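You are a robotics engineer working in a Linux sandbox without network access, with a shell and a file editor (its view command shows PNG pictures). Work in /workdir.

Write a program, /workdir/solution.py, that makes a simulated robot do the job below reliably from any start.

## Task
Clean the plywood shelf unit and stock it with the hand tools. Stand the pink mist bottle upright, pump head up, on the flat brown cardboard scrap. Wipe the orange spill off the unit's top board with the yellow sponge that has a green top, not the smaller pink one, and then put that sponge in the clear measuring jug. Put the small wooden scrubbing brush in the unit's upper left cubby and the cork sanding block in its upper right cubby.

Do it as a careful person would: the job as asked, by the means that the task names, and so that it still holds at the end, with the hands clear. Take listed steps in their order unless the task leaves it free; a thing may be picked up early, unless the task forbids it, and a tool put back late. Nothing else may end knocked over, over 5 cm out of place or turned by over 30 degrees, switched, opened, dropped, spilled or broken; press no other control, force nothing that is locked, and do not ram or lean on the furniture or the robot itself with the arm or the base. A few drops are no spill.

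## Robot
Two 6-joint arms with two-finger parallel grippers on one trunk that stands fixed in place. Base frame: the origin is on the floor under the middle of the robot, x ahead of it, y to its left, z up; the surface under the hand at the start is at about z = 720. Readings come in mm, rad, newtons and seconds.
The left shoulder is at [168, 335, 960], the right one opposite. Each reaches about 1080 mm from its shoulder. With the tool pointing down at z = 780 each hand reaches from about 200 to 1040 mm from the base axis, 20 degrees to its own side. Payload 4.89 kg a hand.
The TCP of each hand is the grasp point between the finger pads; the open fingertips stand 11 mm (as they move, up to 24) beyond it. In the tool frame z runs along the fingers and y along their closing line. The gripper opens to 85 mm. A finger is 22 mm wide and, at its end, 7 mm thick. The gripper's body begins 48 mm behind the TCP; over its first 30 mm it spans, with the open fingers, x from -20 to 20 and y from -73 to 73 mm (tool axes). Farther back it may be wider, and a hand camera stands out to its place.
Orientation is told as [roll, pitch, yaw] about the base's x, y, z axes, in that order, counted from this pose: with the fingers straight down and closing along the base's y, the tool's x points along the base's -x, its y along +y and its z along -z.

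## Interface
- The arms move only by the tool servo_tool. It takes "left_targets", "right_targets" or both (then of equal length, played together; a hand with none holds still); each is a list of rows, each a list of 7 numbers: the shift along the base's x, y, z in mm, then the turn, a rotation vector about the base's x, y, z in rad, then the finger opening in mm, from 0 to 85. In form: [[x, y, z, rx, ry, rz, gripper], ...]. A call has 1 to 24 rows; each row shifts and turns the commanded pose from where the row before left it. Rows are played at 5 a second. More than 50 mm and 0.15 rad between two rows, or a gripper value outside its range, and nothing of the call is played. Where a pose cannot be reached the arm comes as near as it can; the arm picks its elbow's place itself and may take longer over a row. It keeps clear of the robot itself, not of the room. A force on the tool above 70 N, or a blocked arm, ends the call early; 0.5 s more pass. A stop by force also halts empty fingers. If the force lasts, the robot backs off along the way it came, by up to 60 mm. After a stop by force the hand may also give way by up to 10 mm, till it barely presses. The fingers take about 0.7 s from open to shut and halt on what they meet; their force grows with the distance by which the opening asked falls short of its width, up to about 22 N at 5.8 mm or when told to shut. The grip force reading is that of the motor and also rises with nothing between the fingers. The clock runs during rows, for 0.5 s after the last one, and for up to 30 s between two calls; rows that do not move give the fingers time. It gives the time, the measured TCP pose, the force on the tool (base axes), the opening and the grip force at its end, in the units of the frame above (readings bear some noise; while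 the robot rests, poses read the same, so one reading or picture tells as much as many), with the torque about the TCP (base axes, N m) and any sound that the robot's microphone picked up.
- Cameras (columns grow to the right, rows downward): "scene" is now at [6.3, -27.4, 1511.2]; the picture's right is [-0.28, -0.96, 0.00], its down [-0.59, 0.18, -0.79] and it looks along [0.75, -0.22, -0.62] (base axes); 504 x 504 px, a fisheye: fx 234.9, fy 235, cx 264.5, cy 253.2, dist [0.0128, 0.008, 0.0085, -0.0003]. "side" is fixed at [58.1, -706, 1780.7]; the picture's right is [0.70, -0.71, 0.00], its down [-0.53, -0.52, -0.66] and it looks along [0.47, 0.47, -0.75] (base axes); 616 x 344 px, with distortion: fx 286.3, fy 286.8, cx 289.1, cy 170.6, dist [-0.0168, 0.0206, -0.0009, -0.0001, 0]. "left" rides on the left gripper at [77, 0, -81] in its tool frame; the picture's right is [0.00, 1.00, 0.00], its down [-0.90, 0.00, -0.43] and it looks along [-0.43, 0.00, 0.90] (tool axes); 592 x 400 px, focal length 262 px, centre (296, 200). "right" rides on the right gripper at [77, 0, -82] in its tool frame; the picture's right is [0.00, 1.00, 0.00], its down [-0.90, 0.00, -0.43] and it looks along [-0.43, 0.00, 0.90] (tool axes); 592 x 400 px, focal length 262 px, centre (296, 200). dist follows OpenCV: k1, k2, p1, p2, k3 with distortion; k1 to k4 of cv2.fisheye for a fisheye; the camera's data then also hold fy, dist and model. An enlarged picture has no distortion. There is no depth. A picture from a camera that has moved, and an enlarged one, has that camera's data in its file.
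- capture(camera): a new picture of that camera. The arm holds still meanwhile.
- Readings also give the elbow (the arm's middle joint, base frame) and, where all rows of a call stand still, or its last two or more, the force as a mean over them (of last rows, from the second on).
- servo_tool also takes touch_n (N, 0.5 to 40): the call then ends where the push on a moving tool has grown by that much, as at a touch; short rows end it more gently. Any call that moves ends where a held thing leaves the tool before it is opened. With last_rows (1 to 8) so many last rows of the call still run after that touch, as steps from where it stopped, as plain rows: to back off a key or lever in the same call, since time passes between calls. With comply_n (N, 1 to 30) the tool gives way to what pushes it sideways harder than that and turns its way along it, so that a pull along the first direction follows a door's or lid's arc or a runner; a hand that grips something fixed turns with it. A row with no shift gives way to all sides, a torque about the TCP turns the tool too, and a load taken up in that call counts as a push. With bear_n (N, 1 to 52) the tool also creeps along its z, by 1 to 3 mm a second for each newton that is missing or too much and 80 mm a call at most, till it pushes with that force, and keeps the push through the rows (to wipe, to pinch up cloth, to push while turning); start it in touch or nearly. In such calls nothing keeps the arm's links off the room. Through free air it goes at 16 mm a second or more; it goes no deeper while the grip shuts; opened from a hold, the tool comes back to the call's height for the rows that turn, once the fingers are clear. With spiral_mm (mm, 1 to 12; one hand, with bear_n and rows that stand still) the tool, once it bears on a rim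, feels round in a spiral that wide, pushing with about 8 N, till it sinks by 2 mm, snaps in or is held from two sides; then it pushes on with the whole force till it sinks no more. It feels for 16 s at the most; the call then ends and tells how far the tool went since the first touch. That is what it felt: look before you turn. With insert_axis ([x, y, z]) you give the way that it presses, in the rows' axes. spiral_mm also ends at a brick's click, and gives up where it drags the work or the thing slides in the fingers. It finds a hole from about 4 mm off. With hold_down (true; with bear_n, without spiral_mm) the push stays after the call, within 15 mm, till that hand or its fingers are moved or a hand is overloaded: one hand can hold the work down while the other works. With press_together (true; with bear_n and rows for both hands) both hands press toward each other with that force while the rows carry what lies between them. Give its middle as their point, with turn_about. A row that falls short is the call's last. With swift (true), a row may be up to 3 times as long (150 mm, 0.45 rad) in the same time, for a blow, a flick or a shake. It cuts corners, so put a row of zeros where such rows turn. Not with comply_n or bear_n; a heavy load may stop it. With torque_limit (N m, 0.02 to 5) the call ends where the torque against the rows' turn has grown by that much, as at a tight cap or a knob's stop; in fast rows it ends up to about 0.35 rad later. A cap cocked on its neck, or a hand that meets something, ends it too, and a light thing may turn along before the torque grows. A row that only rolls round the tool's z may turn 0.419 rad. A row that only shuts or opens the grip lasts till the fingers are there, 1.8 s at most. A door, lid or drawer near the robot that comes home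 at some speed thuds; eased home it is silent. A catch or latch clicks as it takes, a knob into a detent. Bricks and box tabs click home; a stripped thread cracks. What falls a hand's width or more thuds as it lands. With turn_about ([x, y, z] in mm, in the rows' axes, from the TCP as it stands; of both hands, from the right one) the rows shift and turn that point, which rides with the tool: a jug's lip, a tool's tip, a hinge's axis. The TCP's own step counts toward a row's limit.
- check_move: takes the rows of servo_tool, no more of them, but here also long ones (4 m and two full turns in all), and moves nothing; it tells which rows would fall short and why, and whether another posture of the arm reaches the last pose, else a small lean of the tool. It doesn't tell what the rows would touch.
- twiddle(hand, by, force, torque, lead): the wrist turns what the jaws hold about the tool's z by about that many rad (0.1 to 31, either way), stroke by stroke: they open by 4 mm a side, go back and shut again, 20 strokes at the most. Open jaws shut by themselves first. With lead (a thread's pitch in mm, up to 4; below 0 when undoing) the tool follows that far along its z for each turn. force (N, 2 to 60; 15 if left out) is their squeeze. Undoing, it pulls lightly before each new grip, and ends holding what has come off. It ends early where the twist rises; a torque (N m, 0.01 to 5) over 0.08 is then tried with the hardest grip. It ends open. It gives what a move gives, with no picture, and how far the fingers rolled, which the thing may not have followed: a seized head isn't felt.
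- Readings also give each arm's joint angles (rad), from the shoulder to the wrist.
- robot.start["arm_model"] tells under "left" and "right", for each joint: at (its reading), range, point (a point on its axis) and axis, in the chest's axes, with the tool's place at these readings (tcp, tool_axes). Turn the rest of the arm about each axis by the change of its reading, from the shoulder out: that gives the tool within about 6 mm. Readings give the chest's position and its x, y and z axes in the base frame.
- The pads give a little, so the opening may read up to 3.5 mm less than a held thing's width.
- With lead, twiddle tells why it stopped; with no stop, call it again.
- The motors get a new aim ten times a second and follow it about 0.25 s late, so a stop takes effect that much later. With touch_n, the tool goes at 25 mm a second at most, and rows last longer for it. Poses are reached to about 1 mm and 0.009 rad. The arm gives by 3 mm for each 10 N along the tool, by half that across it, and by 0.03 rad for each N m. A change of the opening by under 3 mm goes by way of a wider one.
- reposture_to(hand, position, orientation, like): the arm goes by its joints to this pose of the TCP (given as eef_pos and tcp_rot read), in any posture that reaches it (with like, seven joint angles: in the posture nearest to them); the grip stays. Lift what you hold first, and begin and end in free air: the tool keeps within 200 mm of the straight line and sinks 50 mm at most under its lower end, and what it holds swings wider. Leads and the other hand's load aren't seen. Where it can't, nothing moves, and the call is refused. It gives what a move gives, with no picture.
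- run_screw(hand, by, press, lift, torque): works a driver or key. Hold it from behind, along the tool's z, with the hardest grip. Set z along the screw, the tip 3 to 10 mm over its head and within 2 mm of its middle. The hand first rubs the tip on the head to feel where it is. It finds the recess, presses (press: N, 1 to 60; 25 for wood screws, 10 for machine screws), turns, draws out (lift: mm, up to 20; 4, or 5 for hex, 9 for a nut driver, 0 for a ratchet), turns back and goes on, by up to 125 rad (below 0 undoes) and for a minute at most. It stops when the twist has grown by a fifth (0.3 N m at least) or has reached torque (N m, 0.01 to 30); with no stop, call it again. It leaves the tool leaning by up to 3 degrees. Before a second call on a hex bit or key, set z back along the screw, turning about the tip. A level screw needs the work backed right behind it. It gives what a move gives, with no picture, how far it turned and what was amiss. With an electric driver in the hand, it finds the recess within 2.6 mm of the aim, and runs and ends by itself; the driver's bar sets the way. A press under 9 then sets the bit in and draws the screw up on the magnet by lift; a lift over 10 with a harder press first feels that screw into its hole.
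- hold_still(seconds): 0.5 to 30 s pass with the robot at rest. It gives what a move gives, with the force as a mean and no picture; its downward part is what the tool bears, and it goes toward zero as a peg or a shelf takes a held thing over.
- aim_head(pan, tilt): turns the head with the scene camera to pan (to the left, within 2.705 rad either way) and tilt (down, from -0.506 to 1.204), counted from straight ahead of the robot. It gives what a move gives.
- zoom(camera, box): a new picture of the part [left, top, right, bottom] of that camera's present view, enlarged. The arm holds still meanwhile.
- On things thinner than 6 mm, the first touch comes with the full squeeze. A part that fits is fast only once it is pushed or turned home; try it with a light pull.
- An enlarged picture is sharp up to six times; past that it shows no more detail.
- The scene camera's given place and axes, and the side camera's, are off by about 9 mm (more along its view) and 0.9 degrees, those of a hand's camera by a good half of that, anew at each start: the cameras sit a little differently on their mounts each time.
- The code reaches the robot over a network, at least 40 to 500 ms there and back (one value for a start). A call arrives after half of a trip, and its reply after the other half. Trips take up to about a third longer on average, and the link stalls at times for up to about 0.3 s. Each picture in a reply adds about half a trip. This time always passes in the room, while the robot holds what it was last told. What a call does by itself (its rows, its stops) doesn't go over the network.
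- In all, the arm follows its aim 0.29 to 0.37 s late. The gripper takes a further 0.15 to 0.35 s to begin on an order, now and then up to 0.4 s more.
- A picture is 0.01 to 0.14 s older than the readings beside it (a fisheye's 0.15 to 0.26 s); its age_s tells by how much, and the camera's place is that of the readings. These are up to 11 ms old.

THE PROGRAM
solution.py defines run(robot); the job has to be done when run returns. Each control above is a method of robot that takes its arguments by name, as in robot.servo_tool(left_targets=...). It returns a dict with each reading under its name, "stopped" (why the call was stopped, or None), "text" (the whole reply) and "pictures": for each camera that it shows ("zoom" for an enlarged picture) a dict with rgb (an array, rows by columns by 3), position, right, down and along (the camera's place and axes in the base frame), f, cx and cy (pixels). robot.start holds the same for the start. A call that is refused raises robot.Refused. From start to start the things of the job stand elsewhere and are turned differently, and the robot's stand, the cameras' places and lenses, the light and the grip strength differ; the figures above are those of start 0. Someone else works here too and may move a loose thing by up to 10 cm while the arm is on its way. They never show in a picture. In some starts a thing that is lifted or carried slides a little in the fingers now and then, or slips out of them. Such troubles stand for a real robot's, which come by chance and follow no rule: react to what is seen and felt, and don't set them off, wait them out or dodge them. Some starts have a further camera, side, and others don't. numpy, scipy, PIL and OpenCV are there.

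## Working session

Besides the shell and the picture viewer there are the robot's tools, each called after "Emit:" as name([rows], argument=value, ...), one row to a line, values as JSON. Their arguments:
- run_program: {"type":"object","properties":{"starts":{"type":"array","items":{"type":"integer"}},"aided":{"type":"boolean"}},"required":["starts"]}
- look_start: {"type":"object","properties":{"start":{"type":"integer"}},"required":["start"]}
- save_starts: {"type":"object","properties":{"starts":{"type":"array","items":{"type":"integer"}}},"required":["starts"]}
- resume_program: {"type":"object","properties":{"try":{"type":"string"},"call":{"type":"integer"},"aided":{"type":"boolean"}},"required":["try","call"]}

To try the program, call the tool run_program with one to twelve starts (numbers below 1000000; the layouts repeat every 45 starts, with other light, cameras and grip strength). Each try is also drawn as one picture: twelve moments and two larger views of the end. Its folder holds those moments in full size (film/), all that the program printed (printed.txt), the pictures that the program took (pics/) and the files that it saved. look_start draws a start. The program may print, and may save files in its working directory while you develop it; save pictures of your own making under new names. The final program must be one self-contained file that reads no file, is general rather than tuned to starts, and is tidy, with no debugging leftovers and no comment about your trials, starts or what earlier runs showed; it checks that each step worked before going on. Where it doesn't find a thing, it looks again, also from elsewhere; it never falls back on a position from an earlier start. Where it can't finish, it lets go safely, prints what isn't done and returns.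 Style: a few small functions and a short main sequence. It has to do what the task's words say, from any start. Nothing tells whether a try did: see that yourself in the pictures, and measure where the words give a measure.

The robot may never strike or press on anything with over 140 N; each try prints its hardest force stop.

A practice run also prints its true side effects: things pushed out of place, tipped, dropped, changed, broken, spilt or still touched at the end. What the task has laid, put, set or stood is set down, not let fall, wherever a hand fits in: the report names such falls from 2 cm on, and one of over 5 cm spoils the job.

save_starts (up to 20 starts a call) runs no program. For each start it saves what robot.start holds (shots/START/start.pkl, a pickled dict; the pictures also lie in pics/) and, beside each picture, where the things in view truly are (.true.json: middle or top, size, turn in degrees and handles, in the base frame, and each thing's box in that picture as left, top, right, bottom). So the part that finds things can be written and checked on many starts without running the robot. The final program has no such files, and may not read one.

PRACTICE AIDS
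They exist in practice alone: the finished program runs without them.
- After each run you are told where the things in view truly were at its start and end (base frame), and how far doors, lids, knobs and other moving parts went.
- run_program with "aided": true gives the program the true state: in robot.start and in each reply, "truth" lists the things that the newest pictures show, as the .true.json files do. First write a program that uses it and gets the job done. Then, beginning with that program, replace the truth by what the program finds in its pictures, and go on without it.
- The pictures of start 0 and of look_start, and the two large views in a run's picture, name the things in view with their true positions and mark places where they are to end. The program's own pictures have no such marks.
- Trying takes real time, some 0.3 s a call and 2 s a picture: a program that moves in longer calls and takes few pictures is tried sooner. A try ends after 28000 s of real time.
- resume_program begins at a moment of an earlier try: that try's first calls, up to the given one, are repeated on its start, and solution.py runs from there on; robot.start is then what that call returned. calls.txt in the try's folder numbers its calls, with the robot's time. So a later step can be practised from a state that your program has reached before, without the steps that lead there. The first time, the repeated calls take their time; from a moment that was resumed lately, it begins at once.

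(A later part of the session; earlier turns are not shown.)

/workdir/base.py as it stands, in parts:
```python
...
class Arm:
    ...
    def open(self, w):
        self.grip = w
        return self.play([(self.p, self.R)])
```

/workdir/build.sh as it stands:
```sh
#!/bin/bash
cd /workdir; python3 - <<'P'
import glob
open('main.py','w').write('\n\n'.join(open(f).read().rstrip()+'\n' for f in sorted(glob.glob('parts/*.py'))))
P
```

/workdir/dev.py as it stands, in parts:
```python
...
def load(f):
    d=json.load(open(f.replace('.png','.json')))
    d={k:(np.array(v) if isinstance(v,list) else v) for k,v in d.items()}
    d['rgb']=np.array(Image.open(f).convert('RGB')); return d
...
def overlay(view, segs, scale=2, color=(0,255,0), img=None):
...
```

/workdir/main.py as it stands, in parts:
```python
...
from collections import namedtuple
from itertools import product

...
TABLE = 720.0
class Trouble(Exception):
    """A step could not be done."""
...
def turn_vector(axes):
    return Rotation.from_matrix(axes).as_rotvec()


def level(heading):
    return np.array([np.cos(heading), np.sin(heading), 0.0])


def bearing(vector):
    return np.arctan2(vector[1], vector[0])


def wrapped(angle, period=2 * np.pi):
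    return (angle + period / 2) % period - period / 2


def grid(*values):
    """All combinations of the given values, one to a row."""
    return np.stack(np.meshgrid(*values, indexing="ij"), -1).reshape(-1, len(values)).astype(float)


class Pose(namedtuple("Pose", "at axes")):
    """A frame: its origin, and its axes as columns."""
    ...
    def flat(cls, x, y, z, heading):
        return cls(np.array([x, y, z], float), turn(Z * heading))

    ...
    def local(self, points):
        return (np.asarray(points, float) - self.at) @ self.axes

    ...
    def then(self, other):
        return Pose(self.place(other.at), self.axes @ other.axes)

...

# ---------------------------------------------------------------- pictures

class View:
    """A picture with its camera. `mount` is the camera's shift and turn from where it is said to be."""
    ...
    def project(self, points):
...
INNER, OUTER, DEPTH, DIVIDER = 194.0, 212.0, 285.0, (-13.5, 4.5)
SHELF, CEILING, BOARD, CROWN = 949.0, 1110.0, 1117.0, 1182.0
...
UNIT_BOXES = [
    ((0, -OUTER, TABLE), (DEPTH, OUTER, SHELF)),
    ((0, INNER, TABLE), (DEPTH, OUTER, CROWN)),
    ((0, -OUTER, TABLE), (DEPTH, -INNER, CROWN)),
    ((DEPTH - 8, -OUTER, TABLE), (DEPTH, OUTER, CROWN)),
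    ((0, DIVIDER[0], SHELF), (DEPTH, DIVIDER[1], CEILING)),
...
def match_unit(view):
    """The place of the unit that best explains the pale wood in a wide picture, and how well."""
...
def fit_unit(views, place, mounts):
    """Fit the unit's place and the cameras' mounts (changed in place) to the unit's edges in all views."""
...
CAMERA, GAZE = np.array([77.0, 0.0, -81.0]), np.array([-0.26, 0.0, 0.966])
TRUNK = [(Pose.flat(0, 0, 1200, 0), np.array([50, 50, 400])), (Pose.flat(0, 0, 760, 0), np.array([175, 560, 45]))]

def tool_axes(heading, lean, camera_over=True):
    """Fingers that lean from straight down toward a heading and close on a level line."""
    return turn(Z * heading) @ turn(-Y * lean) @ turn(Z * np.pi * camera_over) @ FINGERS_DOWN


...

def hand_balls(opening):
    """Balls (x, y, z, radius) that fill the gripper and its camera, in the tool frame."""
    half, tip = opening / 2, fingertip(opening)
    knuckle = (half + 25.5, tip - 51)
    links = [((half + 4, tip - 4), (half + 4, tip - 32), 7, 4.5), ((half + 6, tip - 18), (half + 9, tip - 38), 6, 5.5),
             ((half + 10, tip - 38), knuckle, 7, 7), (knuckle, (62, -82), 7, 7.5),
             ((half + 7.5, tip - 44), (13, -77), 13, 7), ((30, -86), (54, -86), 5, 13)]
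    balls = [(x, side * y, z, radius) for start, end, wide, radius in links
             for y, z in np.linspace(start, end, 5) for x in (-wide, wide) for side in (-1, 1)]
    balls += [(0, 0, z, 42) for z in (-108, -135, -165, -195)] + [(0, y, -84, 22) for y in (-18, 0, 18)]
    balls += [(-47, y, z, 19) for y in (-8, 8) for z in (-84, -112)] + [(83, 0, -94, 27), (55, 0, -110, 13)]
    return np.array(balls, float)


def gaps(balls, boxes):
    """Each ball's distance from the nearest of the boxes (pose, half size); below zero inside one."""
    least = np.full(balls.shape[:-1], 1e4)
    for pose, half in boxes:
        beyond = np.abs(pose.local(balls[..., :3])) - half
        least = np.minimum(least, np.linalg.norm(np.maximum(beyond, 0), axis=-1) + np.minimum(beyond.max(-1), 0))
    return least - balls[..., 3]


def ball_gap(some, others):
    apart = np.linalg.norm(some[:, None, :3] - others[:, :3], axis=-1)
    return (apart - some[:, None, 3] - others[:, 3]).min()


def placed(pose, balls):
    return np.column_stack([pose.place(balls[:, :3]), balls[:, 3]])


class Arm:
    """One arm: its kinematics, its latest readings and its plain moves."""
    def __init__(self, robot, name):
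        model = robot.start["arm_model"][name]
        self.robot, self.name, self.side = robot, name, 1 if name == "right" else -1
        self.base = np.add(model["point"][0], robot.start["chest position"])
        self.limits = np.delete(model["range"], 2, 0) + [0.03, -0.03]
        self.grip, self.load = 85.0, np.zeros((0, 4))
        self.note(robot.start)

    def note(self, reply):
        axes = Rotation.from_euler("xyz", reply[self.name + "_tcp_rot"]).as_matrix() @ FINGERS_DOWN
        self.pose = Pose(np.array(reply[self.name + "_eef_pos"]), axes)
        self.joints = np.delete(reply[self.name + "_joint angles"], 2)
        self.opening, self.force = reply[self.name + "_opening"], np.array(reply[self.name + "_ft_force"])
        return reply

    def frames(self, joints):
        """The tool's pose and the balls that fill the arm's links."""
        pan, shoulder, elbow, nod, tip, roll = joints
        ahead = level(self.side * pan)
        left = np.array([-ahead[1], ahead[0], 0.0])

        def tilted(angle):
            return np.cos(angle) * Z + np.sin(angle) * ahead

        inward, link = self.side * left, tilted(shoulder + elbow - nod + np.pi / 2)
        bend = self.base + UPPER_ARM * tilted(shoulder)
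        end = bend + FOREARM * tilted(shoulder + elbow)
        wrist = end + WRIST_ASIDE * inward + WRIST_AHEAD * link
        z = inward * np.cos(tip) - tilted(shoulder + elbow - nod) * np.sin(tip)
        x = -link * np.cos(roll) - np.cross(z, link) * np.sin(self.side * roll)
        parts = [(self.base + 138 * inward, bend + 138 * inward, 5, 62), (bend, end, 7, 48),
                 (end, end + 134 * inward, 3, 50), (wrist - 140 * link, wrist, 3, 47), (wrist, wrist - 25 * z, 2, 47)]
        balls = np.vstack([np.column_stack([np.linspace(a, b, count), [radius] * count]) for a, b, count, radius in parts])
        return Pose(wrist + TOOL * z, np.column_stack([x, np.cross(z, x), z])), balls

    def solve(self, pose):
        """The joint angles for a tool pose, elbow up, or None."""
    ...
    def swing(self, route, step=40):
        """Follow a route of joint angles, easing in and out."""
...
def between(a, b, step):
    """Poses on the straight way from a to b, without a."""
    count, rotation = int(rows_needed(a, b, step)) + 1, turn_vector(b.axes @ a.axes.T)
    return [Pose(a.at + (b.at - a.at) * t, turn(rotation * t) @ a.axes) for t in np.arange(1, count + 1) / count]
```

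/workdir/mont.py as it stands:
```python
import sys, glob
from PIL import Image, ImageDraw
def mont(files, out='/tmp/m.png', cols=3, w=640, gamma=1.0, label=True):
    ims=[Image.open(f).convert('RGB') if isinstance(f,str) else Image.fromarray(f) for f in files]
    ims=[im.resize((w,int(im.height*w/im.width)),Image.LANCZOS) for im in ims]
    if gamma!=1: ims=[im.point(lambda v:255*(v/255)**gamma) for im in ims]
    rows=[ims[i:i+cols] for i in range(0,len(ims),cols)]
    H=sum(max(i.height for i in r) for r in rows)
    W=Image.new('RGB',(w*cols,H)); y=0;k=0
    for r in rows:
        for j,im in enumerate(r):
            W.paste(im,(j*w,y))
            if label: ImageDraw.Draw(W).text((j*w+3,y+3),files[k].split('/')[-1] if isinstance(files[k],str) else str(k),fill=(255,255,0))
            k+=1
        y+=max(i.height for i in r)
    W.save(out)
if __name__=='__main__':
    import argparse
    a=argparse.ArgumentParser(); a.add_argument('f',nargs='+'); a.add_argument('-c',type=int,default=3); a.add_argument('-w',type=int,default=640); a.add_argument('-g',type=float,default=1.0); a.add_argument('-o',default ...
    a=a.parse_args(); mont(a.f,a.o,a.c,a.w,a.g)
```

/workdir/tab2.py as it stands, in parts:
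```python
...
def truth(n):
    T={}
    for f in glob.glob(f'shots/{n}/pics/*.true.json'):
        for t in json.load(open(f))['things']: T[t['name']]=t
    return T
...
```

View /tmp/m.png

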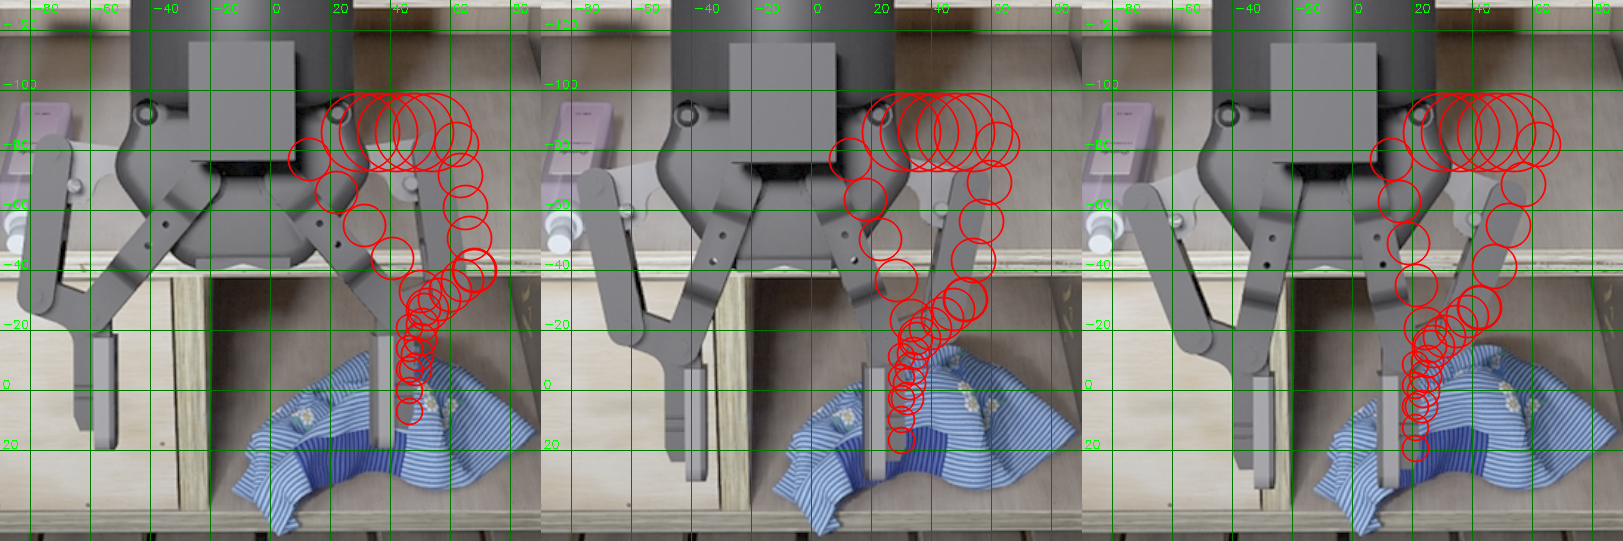

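```bash
cd /workdir
python3 - <<'E'
s=open('/workdir/parts/40_arm.py').read()
a=s.index('    links = [((half + 4'); b=s.index('    return np.array(balls, float)')
s=s[:a]+'''    links = [((half + 4, tip - 4), (half + 4, tip - 32), 7.5, 4), ((half + 8.5, tip - 11), (half + 9, tip - 38), 5, 5),
             ((half + 10, tip - 40), knuckle, 7, 6.5), (knuckle, (62, -80), 7, 7),
             ((half + 7.5, tip - 44), (13, -77), 13, 6.5), ((8, -62), (48, -82), 2, 13)]
    balls = [(x, side * y, z, radius) for start, end, wide, radius in links
             for y, z in np.linspace(start, end, 5) for x in (-wide, wide) for side in (-1, 1)]
    balls += [(0, 0, z, 40) for z in (-112, -135, -160, -190)] + [(55, 0, -110, 12)]
    balls += [(x, y, z, 17) for y in (-7, 7) for x, z in ((-42, -90), (-42, -105), (81.5, -92))]
'''+s[b:]
s=s.replace("TRUNK = [(Pose.flat(0, 0, 1200, 0), np.array([50, 50, 400])), (Pose.flat(0, 0, 760, 0), np.array([175, 560, 45]))]",
"TRUNK = [(Pose.flat(0, 0, 1200, 0), np.array([55, 55, 400])), (Pose.flat(0, 0, 755, 0), np.array([160, 560, 45]))]")
s=s.replace('''    least = np.full(balls.shape[:-1], 1e4)
    for pose, half in boxes:
        beyond = np.abs(pose.local(balls[..., :3])) - half
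        least = np.minimum(least, np.linalg.norm(np.maximum(beyond, 0), axis=-1) + np.minimum(beyond.max(-1), 0))
    return least - balls[..., 3]
''','''    middles, axes, halves = map(np.array, zip(*[(pose.at, pose.axes, half) for pose, half in boxes]))
    beyond = np.abs((balls[:, :3] - middles[:, None]) @ axes) - halves[:, None]
    apart = np.sqrt((np.maximum(beyond, 0) ** 2).sum(-1)) + np.minimum(beyond.max(-1), 0)
    return apart.min(0) - balls[:, 3]
''')
s=s.replace("def hand_balls(opening):","@lru_cache\ndef hand_balls(opening):")
s=s.replace('''        parts = [(self.base + 138 * inward, bend + 138 * inward, 5, 62), (bend, end, 7, 48),
                 (end, end + 134 * inward, 3, 50), (wrist - 140 * link, wrist, 3, 47), (wrist, wrist - 25 * z, 2, 47)]
        balls = np.vstack([np.column_stack([np.linspace(a, b, count), [radius] * count]) for a, b, count, radius in parts])
''','''        balls = np.array([(*(a + (b - a) * step / (count - 1)), radius) for a, b, count, radius in (
            (self.base + 138 * inward, bend + 138 * inward, 5, 62), (bend, end, 7, 48), (end, end + 134 * inward, 3, 48),
            (wrist - 125 * link, wrist, 3, 45), (wrist, wrist - 20 * z, 2, 45)) for step in range(count)])
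''')
open('/workdir/parts/40_arm.py','w').write(s)
s=open('/workdir/parts/00_head.py').read()
s=s.replace("from itertools","from functools import lru_cache\nfrom itertools")
open('/workdir/parts/00_head.py','w').write(s)
E
cat > parts/50_cell.py <<'E'
# ---------------------------------------------------------------- the work cell: what is known, and safe travel

CRUISE = TABLE + 150


class Cell:
    """The robot and what it has seen so far."""

    def __init__(self, robot):
        self.robot = robot
        self.arms = [Arm(robot, "left"), Arm(robot, "right")]
        self.mounts = {camera: np.zeros(6) for camera in ("scene", "left", "right")}
        self.unit, self.unit_views, self.things = None, [], {}
        self.random = np.random.default_rng(0)

    def look(self, camera):
        return View(self.robot.capture(camera=camera)["pictures"][camera], self.mounts[camera])

    def enlarge(self, camera, view, points):
        """An enlarged picture of that part of the camera's present view which holds the points."""
        pixels, (height, width) = view.project(points), view.grey.shape
        corners = np.clip([pixels.min(0) - 8, pixels.max(0) + 8], 0, [width - 1, height - 1])
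        reply = self.robot.zoom(camera=camera, box=[int(value) for value in corners.ravel()])
        return View(reply["pictures"]["zoom"], self.mounts[camera])

    def obstacles(self, but=()):
        boxes = [(self.unit.then(Pose(np.add(low, high) / 2, np.eye(3))), np.subtract(high, low) / 2)
                 for low, high in UNIT_BOXES]
        for name, pose in self.things.items():
            boxes += [(pose.then(Pose(np.array(at, float), np.eye(3))), np.array(size) / 2)
                      for part, at, size in PARTS[name] if part not in but]
        return boxes + TRUNK

    def other(self, arm):
        return self.arms[arm is self.arms[0]]

    def clearance(self, arm, joints, balls, boxes, floor=TABLE):
        """The least gap between the room and an arm whose tool is filled by `balls`; links keep more distance."""
        tool, links = arm.frames(joints)
        hand = placed(tool, balls)
        bulk = np.vstack([hand[hand[:, 3] > 12], links[12:]])
        wrist_out = (links[-2, :3] - arm.base) @ level(arm.side * joints[0])
        return min(gaps(hand, boxes).min(), (hand[:, 2] - hand[:, 3]).min() - floor, wrist_out - 110,
                   gaps(links, boxes).min() - 12, (links[5:, 2] - links[5:, 3]).min() - max(floor, TABLE + 45),
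                   ball_gap(bulk[:-8], links[:11]) - 10, ball_gap(bulk, np.vstack([links[:4], arm.foot])) - 10,
                   ball_gap(np.vstack([bulk, links[:12]]), self.other(arm).resting_balls) - 30)

    def room_along(self, arm, poses, balls, boxes, step=20):
        """The least clearance on the straight way through the poses; -inf if the arm can't follow it."""
        least, last = np.inf, None
        for pose in poses[:1] + [pose for a, b in zip(poses, poses[1:]) for pose in between(a, b, step)]:
            joints = arm.solve(pose)
            if joints is None or last is not None and np.abs(joints - last).max() > 0.6:
                return -np.inf
            least, last = min(least, self.clearance(arm, joints, balls, boxes)), joints
            if least < 0:
                break
        return least

    def route(self, arm, goal):
        """Joint angles that lead to the goal well clear of everything, or None."""
        balls, boxes = np.vstack([hand_balls(85), arm.load]), self.obstacles()
        ends = [(arm.frames(joints)[0].at, self.clearance(arm, joints, balls, boxes, CRUISE))
                for joints in (arm.joints, goal)]

        def clear(joints):
            at = arm.frames(joints)[0].at
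            needed = min(25, *[gap - 3 + 0.15 * np.linalg.norm(at - end) for end, gap in ends])
            return self.clearance(arm, joints, balls, boxes, CRUISE) > needed

        def free(a, b):
            count = int(np.abs((b - a) * [25, 25, 18, 10, 8, 4]).sum()) + 2
            return all(clear(a + (b - a) * t) for t in self.random.permutation(np.linspace(0, 1, count)))

        if free(arm.joints, goal):
            return [goal]
        for spread in np.linspace(0.1, 1.0, 500):
            vias = [np.clip(joints + spread * (self.random.normal(0, 0.5, 6) - 0.5 * np.eye(6)[1]),
                            np.maximum(arm.limits[:, 0], [-2, -0.7, 0.4, 0, 0.5, -3]),
                            np.minimum(arm.limits[:, 1], [2, 1.3, 2.5, 4, 2.6, 3]))
                    for joints in ([(arm.joints + goal) / 2] if self.random.random() < 0.6 else [arm.joints, goal])]
            if all(map(clear, vias)) and all(map(free, [arm.joints] + vias, vias + [goal])):
                return vias + [goal]
        return None

    def travel(self, arm, goal):
        """Bring an arm to a pose or to joint angles, with the other arm out of the way."""
        other = self.other(arm)
        if np.abs(other.joints - other.rest).max() > 0.1 and goal is not arm.rest:
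            self.travel(other, other.rest)
        joints = arm.solve(goal) if isinstance(goal, Pose) else goal
        route = None if joints is None else self.route(arm, joints)
        if route is None:
            raise Trouble(f"the {arm.name} arm has no free way")
        stopped = arm.swing(route, 35 if len(arm.load) else 45)
        if stopped or np.abs(arm.joints - joints).max() > 0.15:
            raise Trouble(f"the {arm.name} arm didn't arrive ({stopped})")

    def vantages(self, arm, target, distances, headings, leans, camera_over=(False,), floor=CRUISE):
        """Clear poses from which the arm's camera looks at a target; the earlier values given are preferred."""
        balls, boxes = np.vstack([hand_balls(85), arm.load]), self.obstacles()
        for choice in ranked(distances, headings, leans, camera_over):
            axes = tool_axes(*choice[1:])
            pose = Pose(target - axes @ (choice[0] * GAZE + CAMERA), axes)
            joints = arm.solve(pose)
            if joints is not None and self.clearance(arm, joints, balls, boxes, floor) > 20:
                yield pose


def ranked(*options):
    """All combinations of the options, those with early entries first."""
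    picks = sorted(product(*[range(len(values)) for values in options]), key=sum)
    return [[values[k] for values, k in zip(options, pick)] for pick in picks]


def either_way(middle, step, count):
    return [middle] + [middle + side * step * k for k in range(1, count + 1) for side in (1, -1)]


# ---------------------------------------------------------------- getting to know the cell

def note_unit(cell, view):
    """Refine the unit's place and the cameras' mounts with one more view of it; tells whether the view agrees."""
    place = np.array([*cell.unit.at[:2], cell.unit.heading])
    place, agreeing = fit_unit(cell.unit_views + [view], place, list(cell.mounts.values()))
    if agreeing < 40:
        return False
    cell.unit_views.append(view)
    cell.unit = Pose.flat(*place[:2], 0, place[2])
    return True


def find_unit(cell):
    """Lift both arms out of the head camera's sight and find the shelf unit with it."""
    pan = bearing(match_unit(View(cell.robot.start["pictures"]["scene"], cell.mounts["scene"]))[0])
    for arm in cell.arms:
        arm.rest_at(np.clip(pan - arm.side * 1.05, -1.7, 1.7))
        arm.swing([arm.rest], 45)
    for shift in either_way(0, 0.6, 2):
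        cell.robot.aim_head(pan=float(pan + shift), tilt=0.6)
        cell.robot.hold_still(seconds=0.5)
        view = cell.look("scene")
        place, fit = match_unit(view)
        cell.unit = Pose.flat(*place[:2], 0, place[2])
        corners = cell.unit.place(grid([0, DEPTH], [-OUTER, OUTER], [TABLE, CROWN]))
        if fit > 0.7 and note_unit(cell, cell.enlarge("scene", view, corners)):
            return
    raise Trouble("the shelf unit wasn't found")


def measure_unit(cell, arm):
    """Look at the unit with the hand's camera from two sides of the hand, which also tells how that camera sits."""
    target = cell.unit.place([0, 0, 990])
    facing = cell.unit.heading + 0.6 * wrapped(bearing(target - arm.base) - cell.unit.heading)
    for leans, camera_over in (((1.3, 1.15, 1.0), True), ((0.8, 0.65, 0.95, 0.5), False)):
        for pose in cell.vantages(arm, target, (400, 340, 480, 580, 700), either_way(facing, 0.22, 3), leans, [camera_over]):
            cell.travel(arm, pose)
            note_unit(cell, cell.look(arm.name))
            break
E
python3 - <<'E'
s=open('/workdir/parts/40_arm.py').read()
s=s.replace('''        self.note(robot.start)

''','''        self.foot = np.array([[*(self.base - Z * drop), 80] for drop in (0, 90)])
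        self.rest, self.resting_balls = None, None
        self.note(robot.start)

    def rest_at(self, heading):
        """Choose the raised posture in which this arm waits while the other one works."""
        self.rest = np.array([self.side * heading, 0, 0.9, 0.9, np.pi / 2, 0])
        tool, links = self.frames(self.rest)
        self.resting_balls = np.vstack([links, self.foot, [[*tool.place([0, 0, z]), 90] for z in (-40, -130)]])

''',1)
open('/workdir/parts/40_arm.py','w').write(s)
E
cat > parts/30_things.py <<'E'
# ---------------------------------------------------------------- the loose things

SIZES = {"bottle": (101, 35, 35), "cardboard": (110, 70, 4), "sponge": (92, 62, 31), "jug": (120, 120, 145),
         "brush": (95, 36, 34), "block": (110, 62, 30)}
PARTS = {name: [(name, (0, 0, 0), size)] for name, size in SIZES.items()}
PARTS["bottle"] += [("collar", (-58, 0, 0), (16, 22, 22)), ("button", (-77, 0, 0), (20, 15, 15))]
PARTS["jug"] = [("jug", (0, 0, 0), (190, 190, 145))]
E
./build.sh; cat > solution.py <<'E'
import sys, time; sys.path.insert(0,'/workdir')
from main import *
import pickle
def run(robot):
    cell=Cell(robot); t=time.process_time()
    find_unit(cell); print('unit',cell.unit.at,cell.unit.heading)
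    rec=[]
    def keep(tag,cam,reply): rec.append(dict(tag=tag,cam=cam,pic=list(reply['pictures'].values())[0],truth=reply.get('truth')))
    v=cell.look('scene')
    for side in (1,-1):
        px=v.project(cell.unit.place(grid([-580,-80],[-60*side,600*side],[TABLE]))); c=np.clip([px.min(0),px.max(0)],0,503)
        keep('head','scene',robot.zoom(camera='scene',box=[int(x) for x in c.ravel()]))
    for arm in cell.arms:
        measure_unit(cell,arm); print(arm.name,len(cell.unit_views),cell.unit.at,cell.unit.heading)
        for vv in (0,-arm.side*330):
            tgt=cell.unit.place([-330,vv,TABLE])
            for pose in cell.vantages(arm,tgt,(520,450,600),either_way(cell.unit.heading,.3,3),(.26,.45,.1,.65)):
                cell.travel(arm,pose); keep('top',arm.name,robot.capture(camera=arm.name)); break
            else: print('no vantage',arm.name,vv)
    print({k:np.round(m*[1,1,1,57,57,57],1).tolist() for k,m in cell.mounts.items()}, time.process_time()-t)
    pickle.dump(dict(rec=rec,mounts=cell.mounts,unit=tuple(cell.unit)),open('rec.pkl','wb'))
E
```

```text
(no output)
```

Emit:
run_program(starts=[0,4,5,27], aided=true)

```text
start 0: the program ran to its end; ended at 60 s after 30 calls; force stops 0; side effects: sponge was laid on the spill, not wiped over it; picture: runs/009_start0/film.png
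truly, at the start (base frame, mm): mist bottle middle [919.0, 131.0, 966.0], turned -91.0 degrees; cardboard scrap middle [494.0, 247.0, 722.0], turned -51.0 degrees; sponge middle [436.0, -184.0, 736.0]; measuring jug middle [431.0, -570.0, 792.0], turned 27.0 degrees; small scrubbing brush middle [483.0, 81.0, 737.0], turned -161.0 degrees; upper left cubby top [990.0, 87.0, 949.0], turned -90.0 degrees; sanding block middle [509.0, -55.0, 735.0], turned -103.0 degrees; upper right cubby top [990.0, -116.0, 949.0], turned -90.0 degrees
truly, at the end (base frame, mm): mist bottle middle [919.0, 131.0, 966.0], turned -91.0 degrees; cardboard scrap middle [494.0, 247.0, 722.0], turned -51.0 degrees; sponge middle [436.0, -184.0, 736.0]; measuring jug middle [431.0, -570.0, 792.0], turned 27.0 degrees; small scrubbing brush middle [483.0, 81.0, 737.0], turned -161.0 degrees; upper left cubby top [990.0, 87.0, 949.0], turned -90.0 degrees; sanding block middle [509.0, -55.0, 735.0], turned -103.0 degrees; upper right cubby top [990.0, -116.0, 949.0], turned -90.0 degrees
truly, parts that move: mist button slides from 0 (shut) to 5 (open) mm: -0 at the start, -0 to -0 on the way, -0 at the end
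unit [847.77131395  -5.87256742   0.        ] 0.006337968904053445
left 3 [849.58959519 -12.05563404   0.        ] 0.0050198485219098725
right 5 [850.99164644 -12.55272028   0.        ] 0.005719903998578294
{'scene': [6.1, -7.1, -0.2, 0.5, 0.0, 0.0], 'left': [0.2, 2.0, 3.5, -0.2, 0.2, 0.0], 'right': [-6.3, -0.6, -6.6, -0.4, 0.2, 0.8]} 2.088551398

start 4: the program ran to its end; ended at 61 s after 29 calls; force stops 0; side effects: sponge was laid on the spill, not wiped over it; picture: runs/009_start4/film.png
truly, at the start (base frame, mm): mist bottle middle [919.0, -734.0, 966.0], turned -136.0 degrees; cardboard scrap middle [675.0, -432.0, 722.0], turned 148.0 degrees; sponge middle [269.0, -745.0, 736.0]; measuring jug middle [57.0, -820.0, 792.0], turned -119.0 degrees; small scrubbing brush middle [566.0, -538.0, 737.0], turned -174.0 degrees; upper left cubby top [939.0, -815.0, 949.0], turned -135.0 degrees; sanding block middle [381.0, -461.0, 735.0], turned -142.0 degrees; upper right cubby top [795.0, -959.0, 949.0], turned -135.0 degrees
truly, at the end (base frame, mm): mist bottle middle [919.0, -734.0, 966.0], turned -136.0 degrees; cardboard scrap middle [675.0, -432.0, 722.0], turned 148.0 degrees; sponge middle [269.0, -745.0, 736.0]; measuring jug middle [57.0, -820.0, 792.0], turned -119.0 degrees; small scrubbing brush middle [566.0, -538.0, 737.0], turned -174.0 degrees; upper left cubby top [939.0, -815.0, 949.0], turned -135.0 degrees; sanding block middle [381.0, -461.0, 735.0], turned -142.0 degrees; upper right cubby top [795.0, -959.0, 949.0], turned -135.0 degrees
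truly, parts that move: mist button slides from 0 (shut) to 5 (open) mm: -0 at the start, -0 to -0 on the way, -0 at the end
unit [ 783.89822896 -820.32199404    0.        ] -0.6302191801138934
left 3 [ 768.52028253 -785.28419255    0.        ] -0.7820237439771451
right 5 [ 769.71020396 -786.79801185    0.        ] -0.7818119435950084
{'scene': [-2.8, 2.9, -4.9, 1.2, -0.3, -0.4], 'left': [3.7, -0.1, 4.0, -0.1, -0.6, -0.5], 'right': [-0.6, -4.3, -1.9, -0.5, 0.2, -0.4]} 2.097287015

start 5: the program crashed; ended at 26 s after 17 calls; force stops 0; side effects: sponge was laid on the spill, not wiped over it; picture: runs/009_start5/film.png
truly, at the start (base frame, mm): mist bottle middle [592.0, 1061.0, 966.0], turned -46.0 degrees; cardboard scrap middle [22.0, 887.0, 722.0], turned 69.0 degrees; sponge middle [423.0, 644.0, 736.0]; measuring jug middle [677.0, 225.0, 792.0], turned 79.0 degrees; small scrubbing brush middle [343.0, 573.0, 737.0], turned 141.0 degrees; upper left cubby top [673.0, 1080.0, 949.0], turned -45.0 degrees; sanding block middle [492.0, 538.0, 735.0], turned -117.0 degrees; upper right cubby top [817.0, 936.0, 949.0], turned -45.0 degrees
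truly, at the end (base frame, mm): mist bottle middle [592.0, 1061.0, 966.0], turned -46.0 degrees; cardboard scrap middle [22.0, 887.0, 722.0], turned 69.0 degrees; sponge middle [423.0, 644.0, 736.0]; measuring jug middle [677.0, 225.0, 792.0], turned 79.0 degrees; small scrubbing brush middle [343.0, 573.0, 737.0], turned 141.0 degrees; upper left cubby top [673.0, 1080.0, 949.0], turned -45.0 degrees; sanding block middle [492.0, 538.0, 735.0], turned -117.0 degrees; upper right cubby top [817.0, 936.0, 949.0], turned -45.0 degrees
Traceback (most recent call last):
  File "solution.py", line 6, in run
    find_unit(cell); print('unit',cell.unit.at,cell.unit.heading)
    ~~~~~~~~~^^^^^^
  File "/workdir/main.py", line 552, in find_unit
    raise Trouble("the shelf unit wasn't found")
main.Trouble: the shelf unit wasn't found

start 27: the program crashed; ended at 25 s after 14 calls; force stops 0; side effects: sponge was laid on the spill, not wiped over it; picture: runs/009_start27/film.png
truly, at the start (base frame, mm): mist bottle middle [592.0, 566.0, 966.0], turned -46.0 degrees; cardboard scrap middle [367.0, 470.0, 722.0], turned 56.0 degrees; sponge middle [520.0, 170.0, 736.0]; measuring jug middle [564.0, -73.0, 792.0], turned -122.0 degrees; small scrubbing brush middle [241.0, 74.0, 737.0], turned 135.0 degrees; upper left cubby top [674.0, 585.0, 949.0], turned -45.0 degrees; sanding block middle [418.0, 132.0, 735.0], turned 128.0 degrees; upper right cubby top [818.0, 441.0, 949.0], turned -45.0 degrees; mist button middle [533.0, 509.0, 966.0], slid to -0.0 (shut 0.0, open 5.0); pump head middle [582.0, 556.0, 966.0], turned -46.0 degrees; thin top board middle [744.0, 514.0, 1114.0], turned -45.0 degrees
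truly, at the end (base frame, mm): mist bottle middle [592.0, 566.0, 966.0], turned -46.0 degrees; cardboard scrap middle [367.0, 470.0, 722.0], turned 56.0 degrees; sponge middle [520.0, 170.0, 736.0]; measuring jug middle [564.0, -73.0, 792.0], turned -122.0 degrees; small scrubbing brush middle [241.0, 74.0, 737.0], turned 135.0 degrees; upper left cubby top [674.0, 585.0, 949.0], turned -45.0 degrees; sanding block middle [418.0, 132.0, 735.0], turned 128.0 degrees; upper right cubby top [818.0, 441.0, 949.0], turned -45.0 degrees; mist button middle [533.0, 509.0, 966.0], slid to -0.0 (shut 0.0, open 5.0); pump head middle [582.0, 556.0, 966.0], turned -46.0 degrees; thin top board middle [744.0, 514.0, 1114.0], turned -45.0 degrees
truly, parts that move: mist button slides from 0 (shut) to 5 (open) mm: -0 at the start, -0 to -0 on the way, -0 at the end
unit [639.077968   411.37899629   0.        ] 0.7873499049782651
Traceback (most recent call last):
  File "solution.py", line 14, in run
    measure_unit(cell,arm); print(arm.name,len(cell.unit_views),cell.unit.at,cell.unit.heading)
    ~~~~~~~~~~~~^^^^^^^^^^
  File "/workdir/main.py", line 561, in measure_unit
    cell.travel(arm, pose)
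    ~~~~~~~~~~~^^^^^^^^^^^
  File "/workdir/main.py", line 499, in travel
    stopped = arm.swing(route, 35 if len(arm.load) else 45)
  File "/workdir/main.py", line 388, in swing
    return self.play(poses + poses[-1:])
           ~~~~~~~~~^^^^^^^^^^^^^^^^^^^^
  File "/workdir/main.py", line 368, in play
    stopped = self.note(self.robot.servo_tool(**{self.name + "_targets": rows}, **options))["stopped"]
                        ~~~~~~~~~~~~~~~~~~~~~^^^^^^^^^^^^^^^^^^^^^^^^^^^^^^^^^^^^^^^^^^^^^
Refused: row 1 steps farther than a row can; nothing moved
```

```bash
cd /workdir; cat runs/009_start27/calls.txt | tail -5; ls runs/009_start5/pics/*.png | tr '\n' ' '; python3 mont.py $(ls runs/009_start5/pics/*.png | grep -v 000_ | head -4) $(ls runs/009_start4/pics/*.png | grep -v 000_ | head -4) -c 4 -w 400
```

```text
9 13.4 s zoom
10 19.4 s servo_tool
11 22.5 s servo_tool
12 22.6 s capture
13 24.4 s servo_tool
runs/009_start5/pics/000_left.png runs/009_start5/pics/000_right.png runs/009_start5/pics/000_scene.png runs/009_start5/pics/000_side.png runs/009_start5/pics/006_scene.png runs/009_start5/pics/009_scene.png runs/009_start5/pics/012_scene.png runs/009_start5/pics/015_scene.png runs/009_start5/pics/018_scene.png 
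```

View /tmp/m.png

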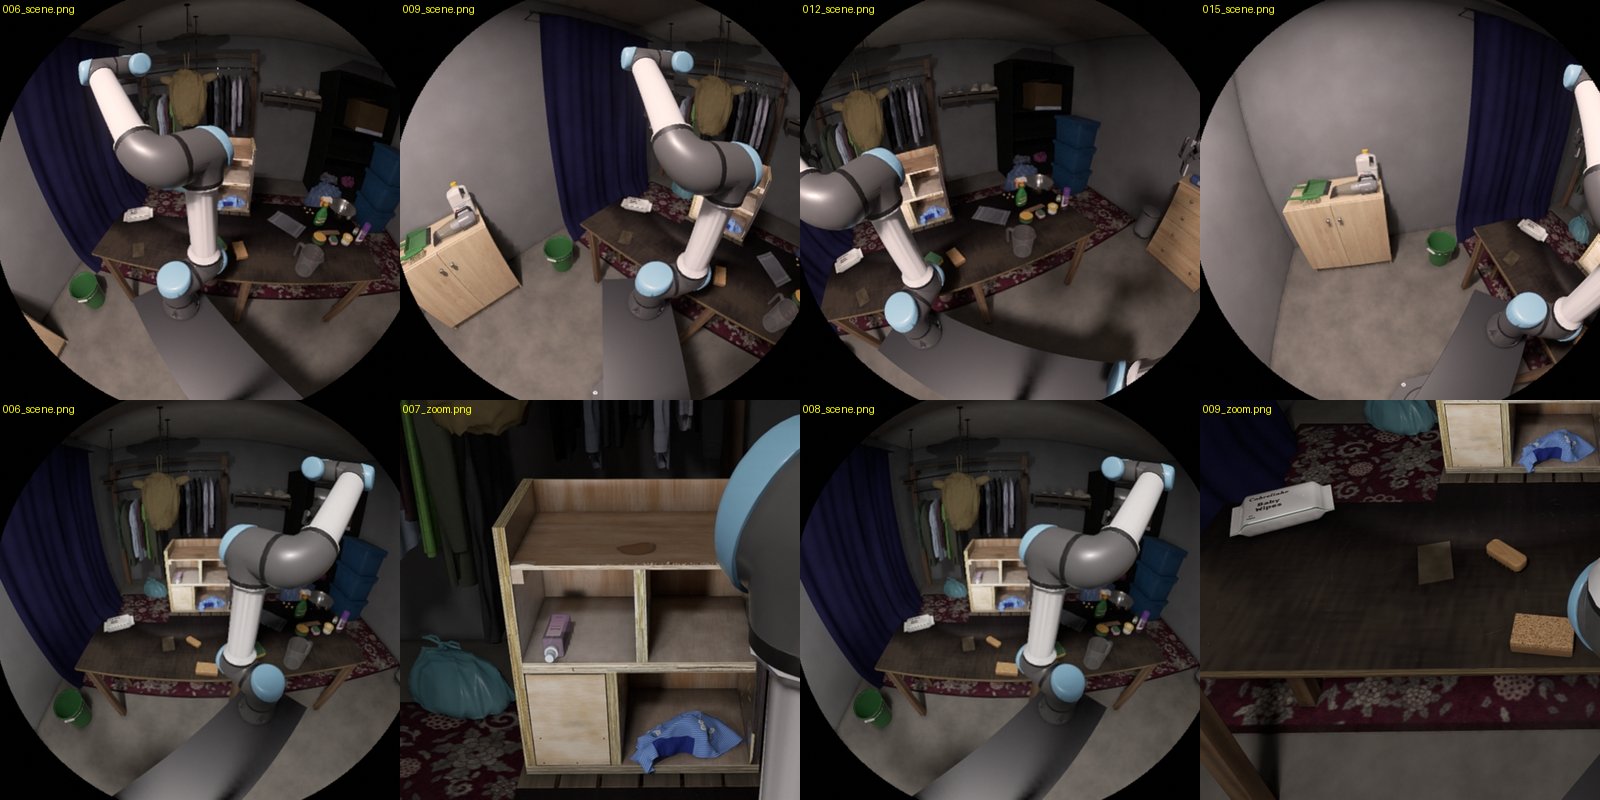

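```bash
cd /workdir; cat > dbg.py <<'E'
class Spy:
    """wraps the robot: prints remarks in replies that are not plain readings"""
    def __init__(self, robot): self._r=robot; self.start=robot.start; self.Refused=robot.Refused; self.n=0; self.truth={}; self._t(robot.start)
    def _t(self,r):
        for t in r.get('truth') or []: self.truth[t['name']]=t
    def __getattr__(self, name):
        f=getattr(self._r,name)
        def call(**kw):
            r=f(**kw); self.n+=1; self.last=r; self._t(r)
            odd=[l for l in r['text'].split('\n') if l and not l.startswith(('clock','left_','right_','chest','head pan','left joints','right joints'))]
            if name=='servo_tool' and (odd or r['stopped']): print('  [%d] %s | %s'%(self.n,r['stopped'],' / '.join(odd)[:330]))
            return r
        return call
E
sed -i 's/^import pickle/import pickle; from dbg import Spy/; s/cell=Cell(robot); t=/robot=Spy(robot); cell=Cell(robot); t=/' solution.py
```

```text
(no output)
```

Emit:
run_program(starts=[27], aided=true)

```text
start 27: the program crashed; ended at 25 s after 14 calls; force stops 0; side effects: sponge was laid on the spill, not wiped over it; picture: runs/010_start27/film.png
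truly, at the start (base frame, mm): mist bottle middle [592.0, 566.0, 966.0], turned -46.0 degrees; cardboard scrap middle [367.0, 470.0, 722.0], turned 56.0 degrees; sponge middle [520.0, 170.0, 736.0]; measuring jug middle [564.0, -73.0, 792.0], turned -122.0 degrees; small scrubbing brush middle [241.0, 74.0, 737.0], turned 135.0 degrees; upper left cubby top [674.0, 585.0, 949.0], turned -45.0 degrees; sanding block middle [418.0, 132.0, 735.0], turned 128.0 degrees; upper right cubby top [818.0, 441.0, 949.0], turned -45.0 degrees; mist button middle [533.0, 509.0, 966.0], slid to -0.0 (shut 0.0, open 5.0); pump head middle [582.0, 556.0, 966.0], turned -46.0 degrees; thin top board middle [744.0, 514.0, 1114.0], turned -45.0 degrees
truly, at the end (base frame, mm): mist bottle middle [592.0, 566.0, 966.0], turned -46.0 degrees; cardboard scrap middle [367.0, 470.0, 722.0], turned 56.0 degrees; sponge middle [520.0, 170.0, 736.0]; measuring jug middle [564.0, -73.0, 792.0], turned -122.0 degrees; small scrubbing brush middle [241.0, 74.0, 737.0], turned 135.0 degrees; upper left cubby top [674.0, 585.0, 949.0], turned -45.0 degrees; sanding block middle [418.0, 132.0, 735.0], turned 128.0 degrees; upper right cubby top [818.0, 441.0, 949.0], turned -45.0 degrees; mist button middle [533.0, 509.0, 966.0], slid to -0.0 (shut 0.0, open 5.0); pump head middle [582.0, 556.0, 966.0], turned -46.0 degrees; thin top board middle [744.0, 514.0, 1114.0], turned -45.0 degrees
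truly, parts that move: mist button slides from 0 (shut) to 5 (open) mm: -0 at the start, -0 to -0 on the way, -0 at the end
unit [639.96265356 412.3009201    0.        ] 0.7874590428672303
  [13] None | left hand out of reach, approached as far as the arm can: row 3 (row 3: the arm would meet the robot's body; short by 8.0 mm and 0.122 rad)
Traceback (most recent call last):
  File "solution.py", line 14, in run
    measure_unit(cell,arm); print(arm.name,len(cell.unit_views),cell.unit.at,cell.unit.heading)
    ~~~~~~~~~~~~^^^^^^^^^^
  File "/workdir/main.py", line 561, in measure_unit
    cell.travel(arm, pose)
    ~~~~~~~~~~~^^^^^^^^^^^
  File "/workdir/main.py", line 499, in travel
    stopped = arm.swing(route, 35 if len(arm.load) else 45)
  File "/workdir/main.py", line 388, in swing
    return self.play(poses + poses[-1:])
           ~~~~~~~~~^^^^^^^^^^^^^^^^^^^^
  File "/workdir/main.py", line 368, in play
    stopped = self.note(self.robot.servo_tool(**{self.name + "_targets": rows}, **options))["stopped"]
                        ~~~~~~~~~~~~~~~~~~~~~^^^^^^^^^^^^^^^^^^^^^^^^^^^^^^^^^^^^^^^^^^^^^
  File "/workdir/dbg.py", line 9, in call
    r=f(**kw); self.n+=1; self.last=r; self._t(r)
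Refused: row 1 steps farther than a row can; nothing moved
```

```bash
cd /workdir; python3 - <<'E'
s=open('/workdir/parts/40_arm.py').read()
a=s.index('        self.rest, self.resting_balls = None, None'); b=s.index('    def note(self')
s=s[:a]+'''        tool, links = self.frames(REST)
        self.resting_balls = np.vstack([links, self.foot, [[*tool.place([0, 0, z]), 90] for z in (-40, -130)]])
        self.note(robot.start)

'''+s[b:]
s=s.replace("TRUNK = [","REST = np.array([-0.2, -0.55, 0.85, 1.3, np.pi / 2, 0.0])\nTRUNK = [")
open('/workdir/parts/40_arm.py','w').write(s)
s=open('/workdir/parts/50_cell.py').read()
s=s.replace('''other.rest).max() > 0.1 and goal is not arm.rest:
            self.travel(other, other.rest)''','''REST).max() > 0.1 and goal is not REST:
            self.travel(other, REST)''')
s=s.replace('''    pan = bearing(match_unit(View(cell.robot.start["pictures"]["scene"], cell.mounts["scene"]))[0])
    for arm in cell.arms:
        arm.rest_at(np.clip(pan - arm.side * 1.05, -1.7, 1.7))
        arm.swing([arm.rest], 45)
''','''    for arm in cell.arms:
        arm.swing([REST], 45)
    pan = bearing(match_unit(cell.look("scene"))[0])
''')
open('/workdir/parts/50_cell.py','w').write(s)
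E
./build.sh; cp solution.py exp_survey.py; cat > solution.py <<'E'
import sys, time; sys.path.insert(0,'/workdir')
from main import *
import pickle; from dbg import Spy
def run(robot):
    robot=Spy(robot); cell=Cell(robot); find_unit(cell)
    rng=np.random.default_rng(1); rec=[]
    for arm in cell.arms:
        arm.swing([np.array([0.2,0.2,1.4,2.0,1.57,0])])
        for i in range(220):
            q=rng.uniform([-1,-.5,1.0,.3,.5,-3],[1.5,.9,2.7,4.4,2.65,3])
            qs=[arm.joints+(q-arm.joints)*t for t in np.arange(1,25)/24]
            P=[arm.frames(x)[0] for x in qs]
            rows=[[*map(float,[*(b.at-a.at),*turn_vector(b.axes@a.axes.T)]),85.] for a,b in zip([arm.pose]+P,P)]
            r=robot.check_move(**{arm.name+'_targets':rows}); rec.append((arm.name,qs,r['text']))
        arm.swing([REST])
    pickle.dump(rec,open('rec.pkl','wb'))
E
```

```text
(no output)
```

Emit:
run_program(starts=[0], aided=true)

```text
start 0: the program ran to its end; ended at 98 s after 451 calls; force stops 0; side effects: sponge was laid on the spill, not wiped over it; picture: runs/011_start0/film.png
truly, at the start (base frame, mm): mist bottle middle [919.0, 131.0, 966.0], turned -91.0 degrees; cardboard scrap middle [494.0, 247.0, 722.0], turned -51.0 degrees; sponge middle [436.0, -184.0, 736.0]; measuring jug middle [431.0, -570.0, 792.0], turned 27.0 degrees; small scrubbing brush middle [483.0, 81.0, 737.0], turned -161.0 degrees; upper left cubby top [990.0, 87.0, 949.0], turned -90.0 degrees; sanding block middle [509.0, -55.0, 735.0], turned -103.0 degrees; upper right cubby top [990.0, -116.0, 949.0], turned -90.0 degrees
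truly, at the end (base frame, mm): mist bottle middle [919.0, 131.0, 966.0], turned -91.0 degrees; cardboard scrap middle [494.0, 247.0, 722.0], turned -51.0 degrees; sponge middle [436.0, -184.0, 736.0]; measuring jug middle [431.0, -570.0, 792.0], turned 27.0 degrees; small scrubbing brush middle [483.0, 81.0, 737.0], turned -161.0 degrees; upper left cubby top [990.0, 87.0, 949.0], turned -90.0 degrees; sanding block middle [509.0, -55.0, 735.0], turned -103.0 degrees; upper right cubby top [990.0, -116.0, 949.0], turned -90.0 degrees
truly, parts that move: mist button slides from 0 (shut) to 5 (open) mm: -0 at the start, -0 to -0 on the way, -0 at the end
```

```bash
cd /workdir; python3 - <<'E'
import pickle,glob,re,collections
d=sorted(glob.glob('runs/*'))[-1]; rec=pickle.load(open(d+'/rec.pkl','rb'))
c=collections.Counter(re.sub(r'[-\d.]+','#',re.sub(r'(row|rows) [\d, toand-]+','R ',t))[:130] for _,_,t in rec)
for k,v in c.most_common(8): print(v,k)
print([t for _,_,t in rec if 'body' in t][0][:600])
E
```

```text
364 every row is in reach
32 left hand would fall short: R (R : the arm would meet the robot's body; short by # mm and # rad; no clear posture reaches the last
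31 right hand would fall short: R (R : the arm would meet the robot's body; short by # mm and # rad; no clear posture reaches the las
6 right hand would fall short: R (R : the arm would meet the other arm; short by # mm and # rad; no clear posture reaches the last p
5 left hand would fall short: R (R : the arm would meet the other arm; short by # mm and # rad; no clear posture reaches the last po
2 left hand would fall short: R (R : the arm would meet the robot's body; short by # mm and # rad; another posture of the arm reache
left hand would fall short: row 21, 22, 23, 24 (row 21: the arm would meet the robot's body; short by 18.0 mm and 0.122 rad; no clear posture reaches the last pose from here)
```

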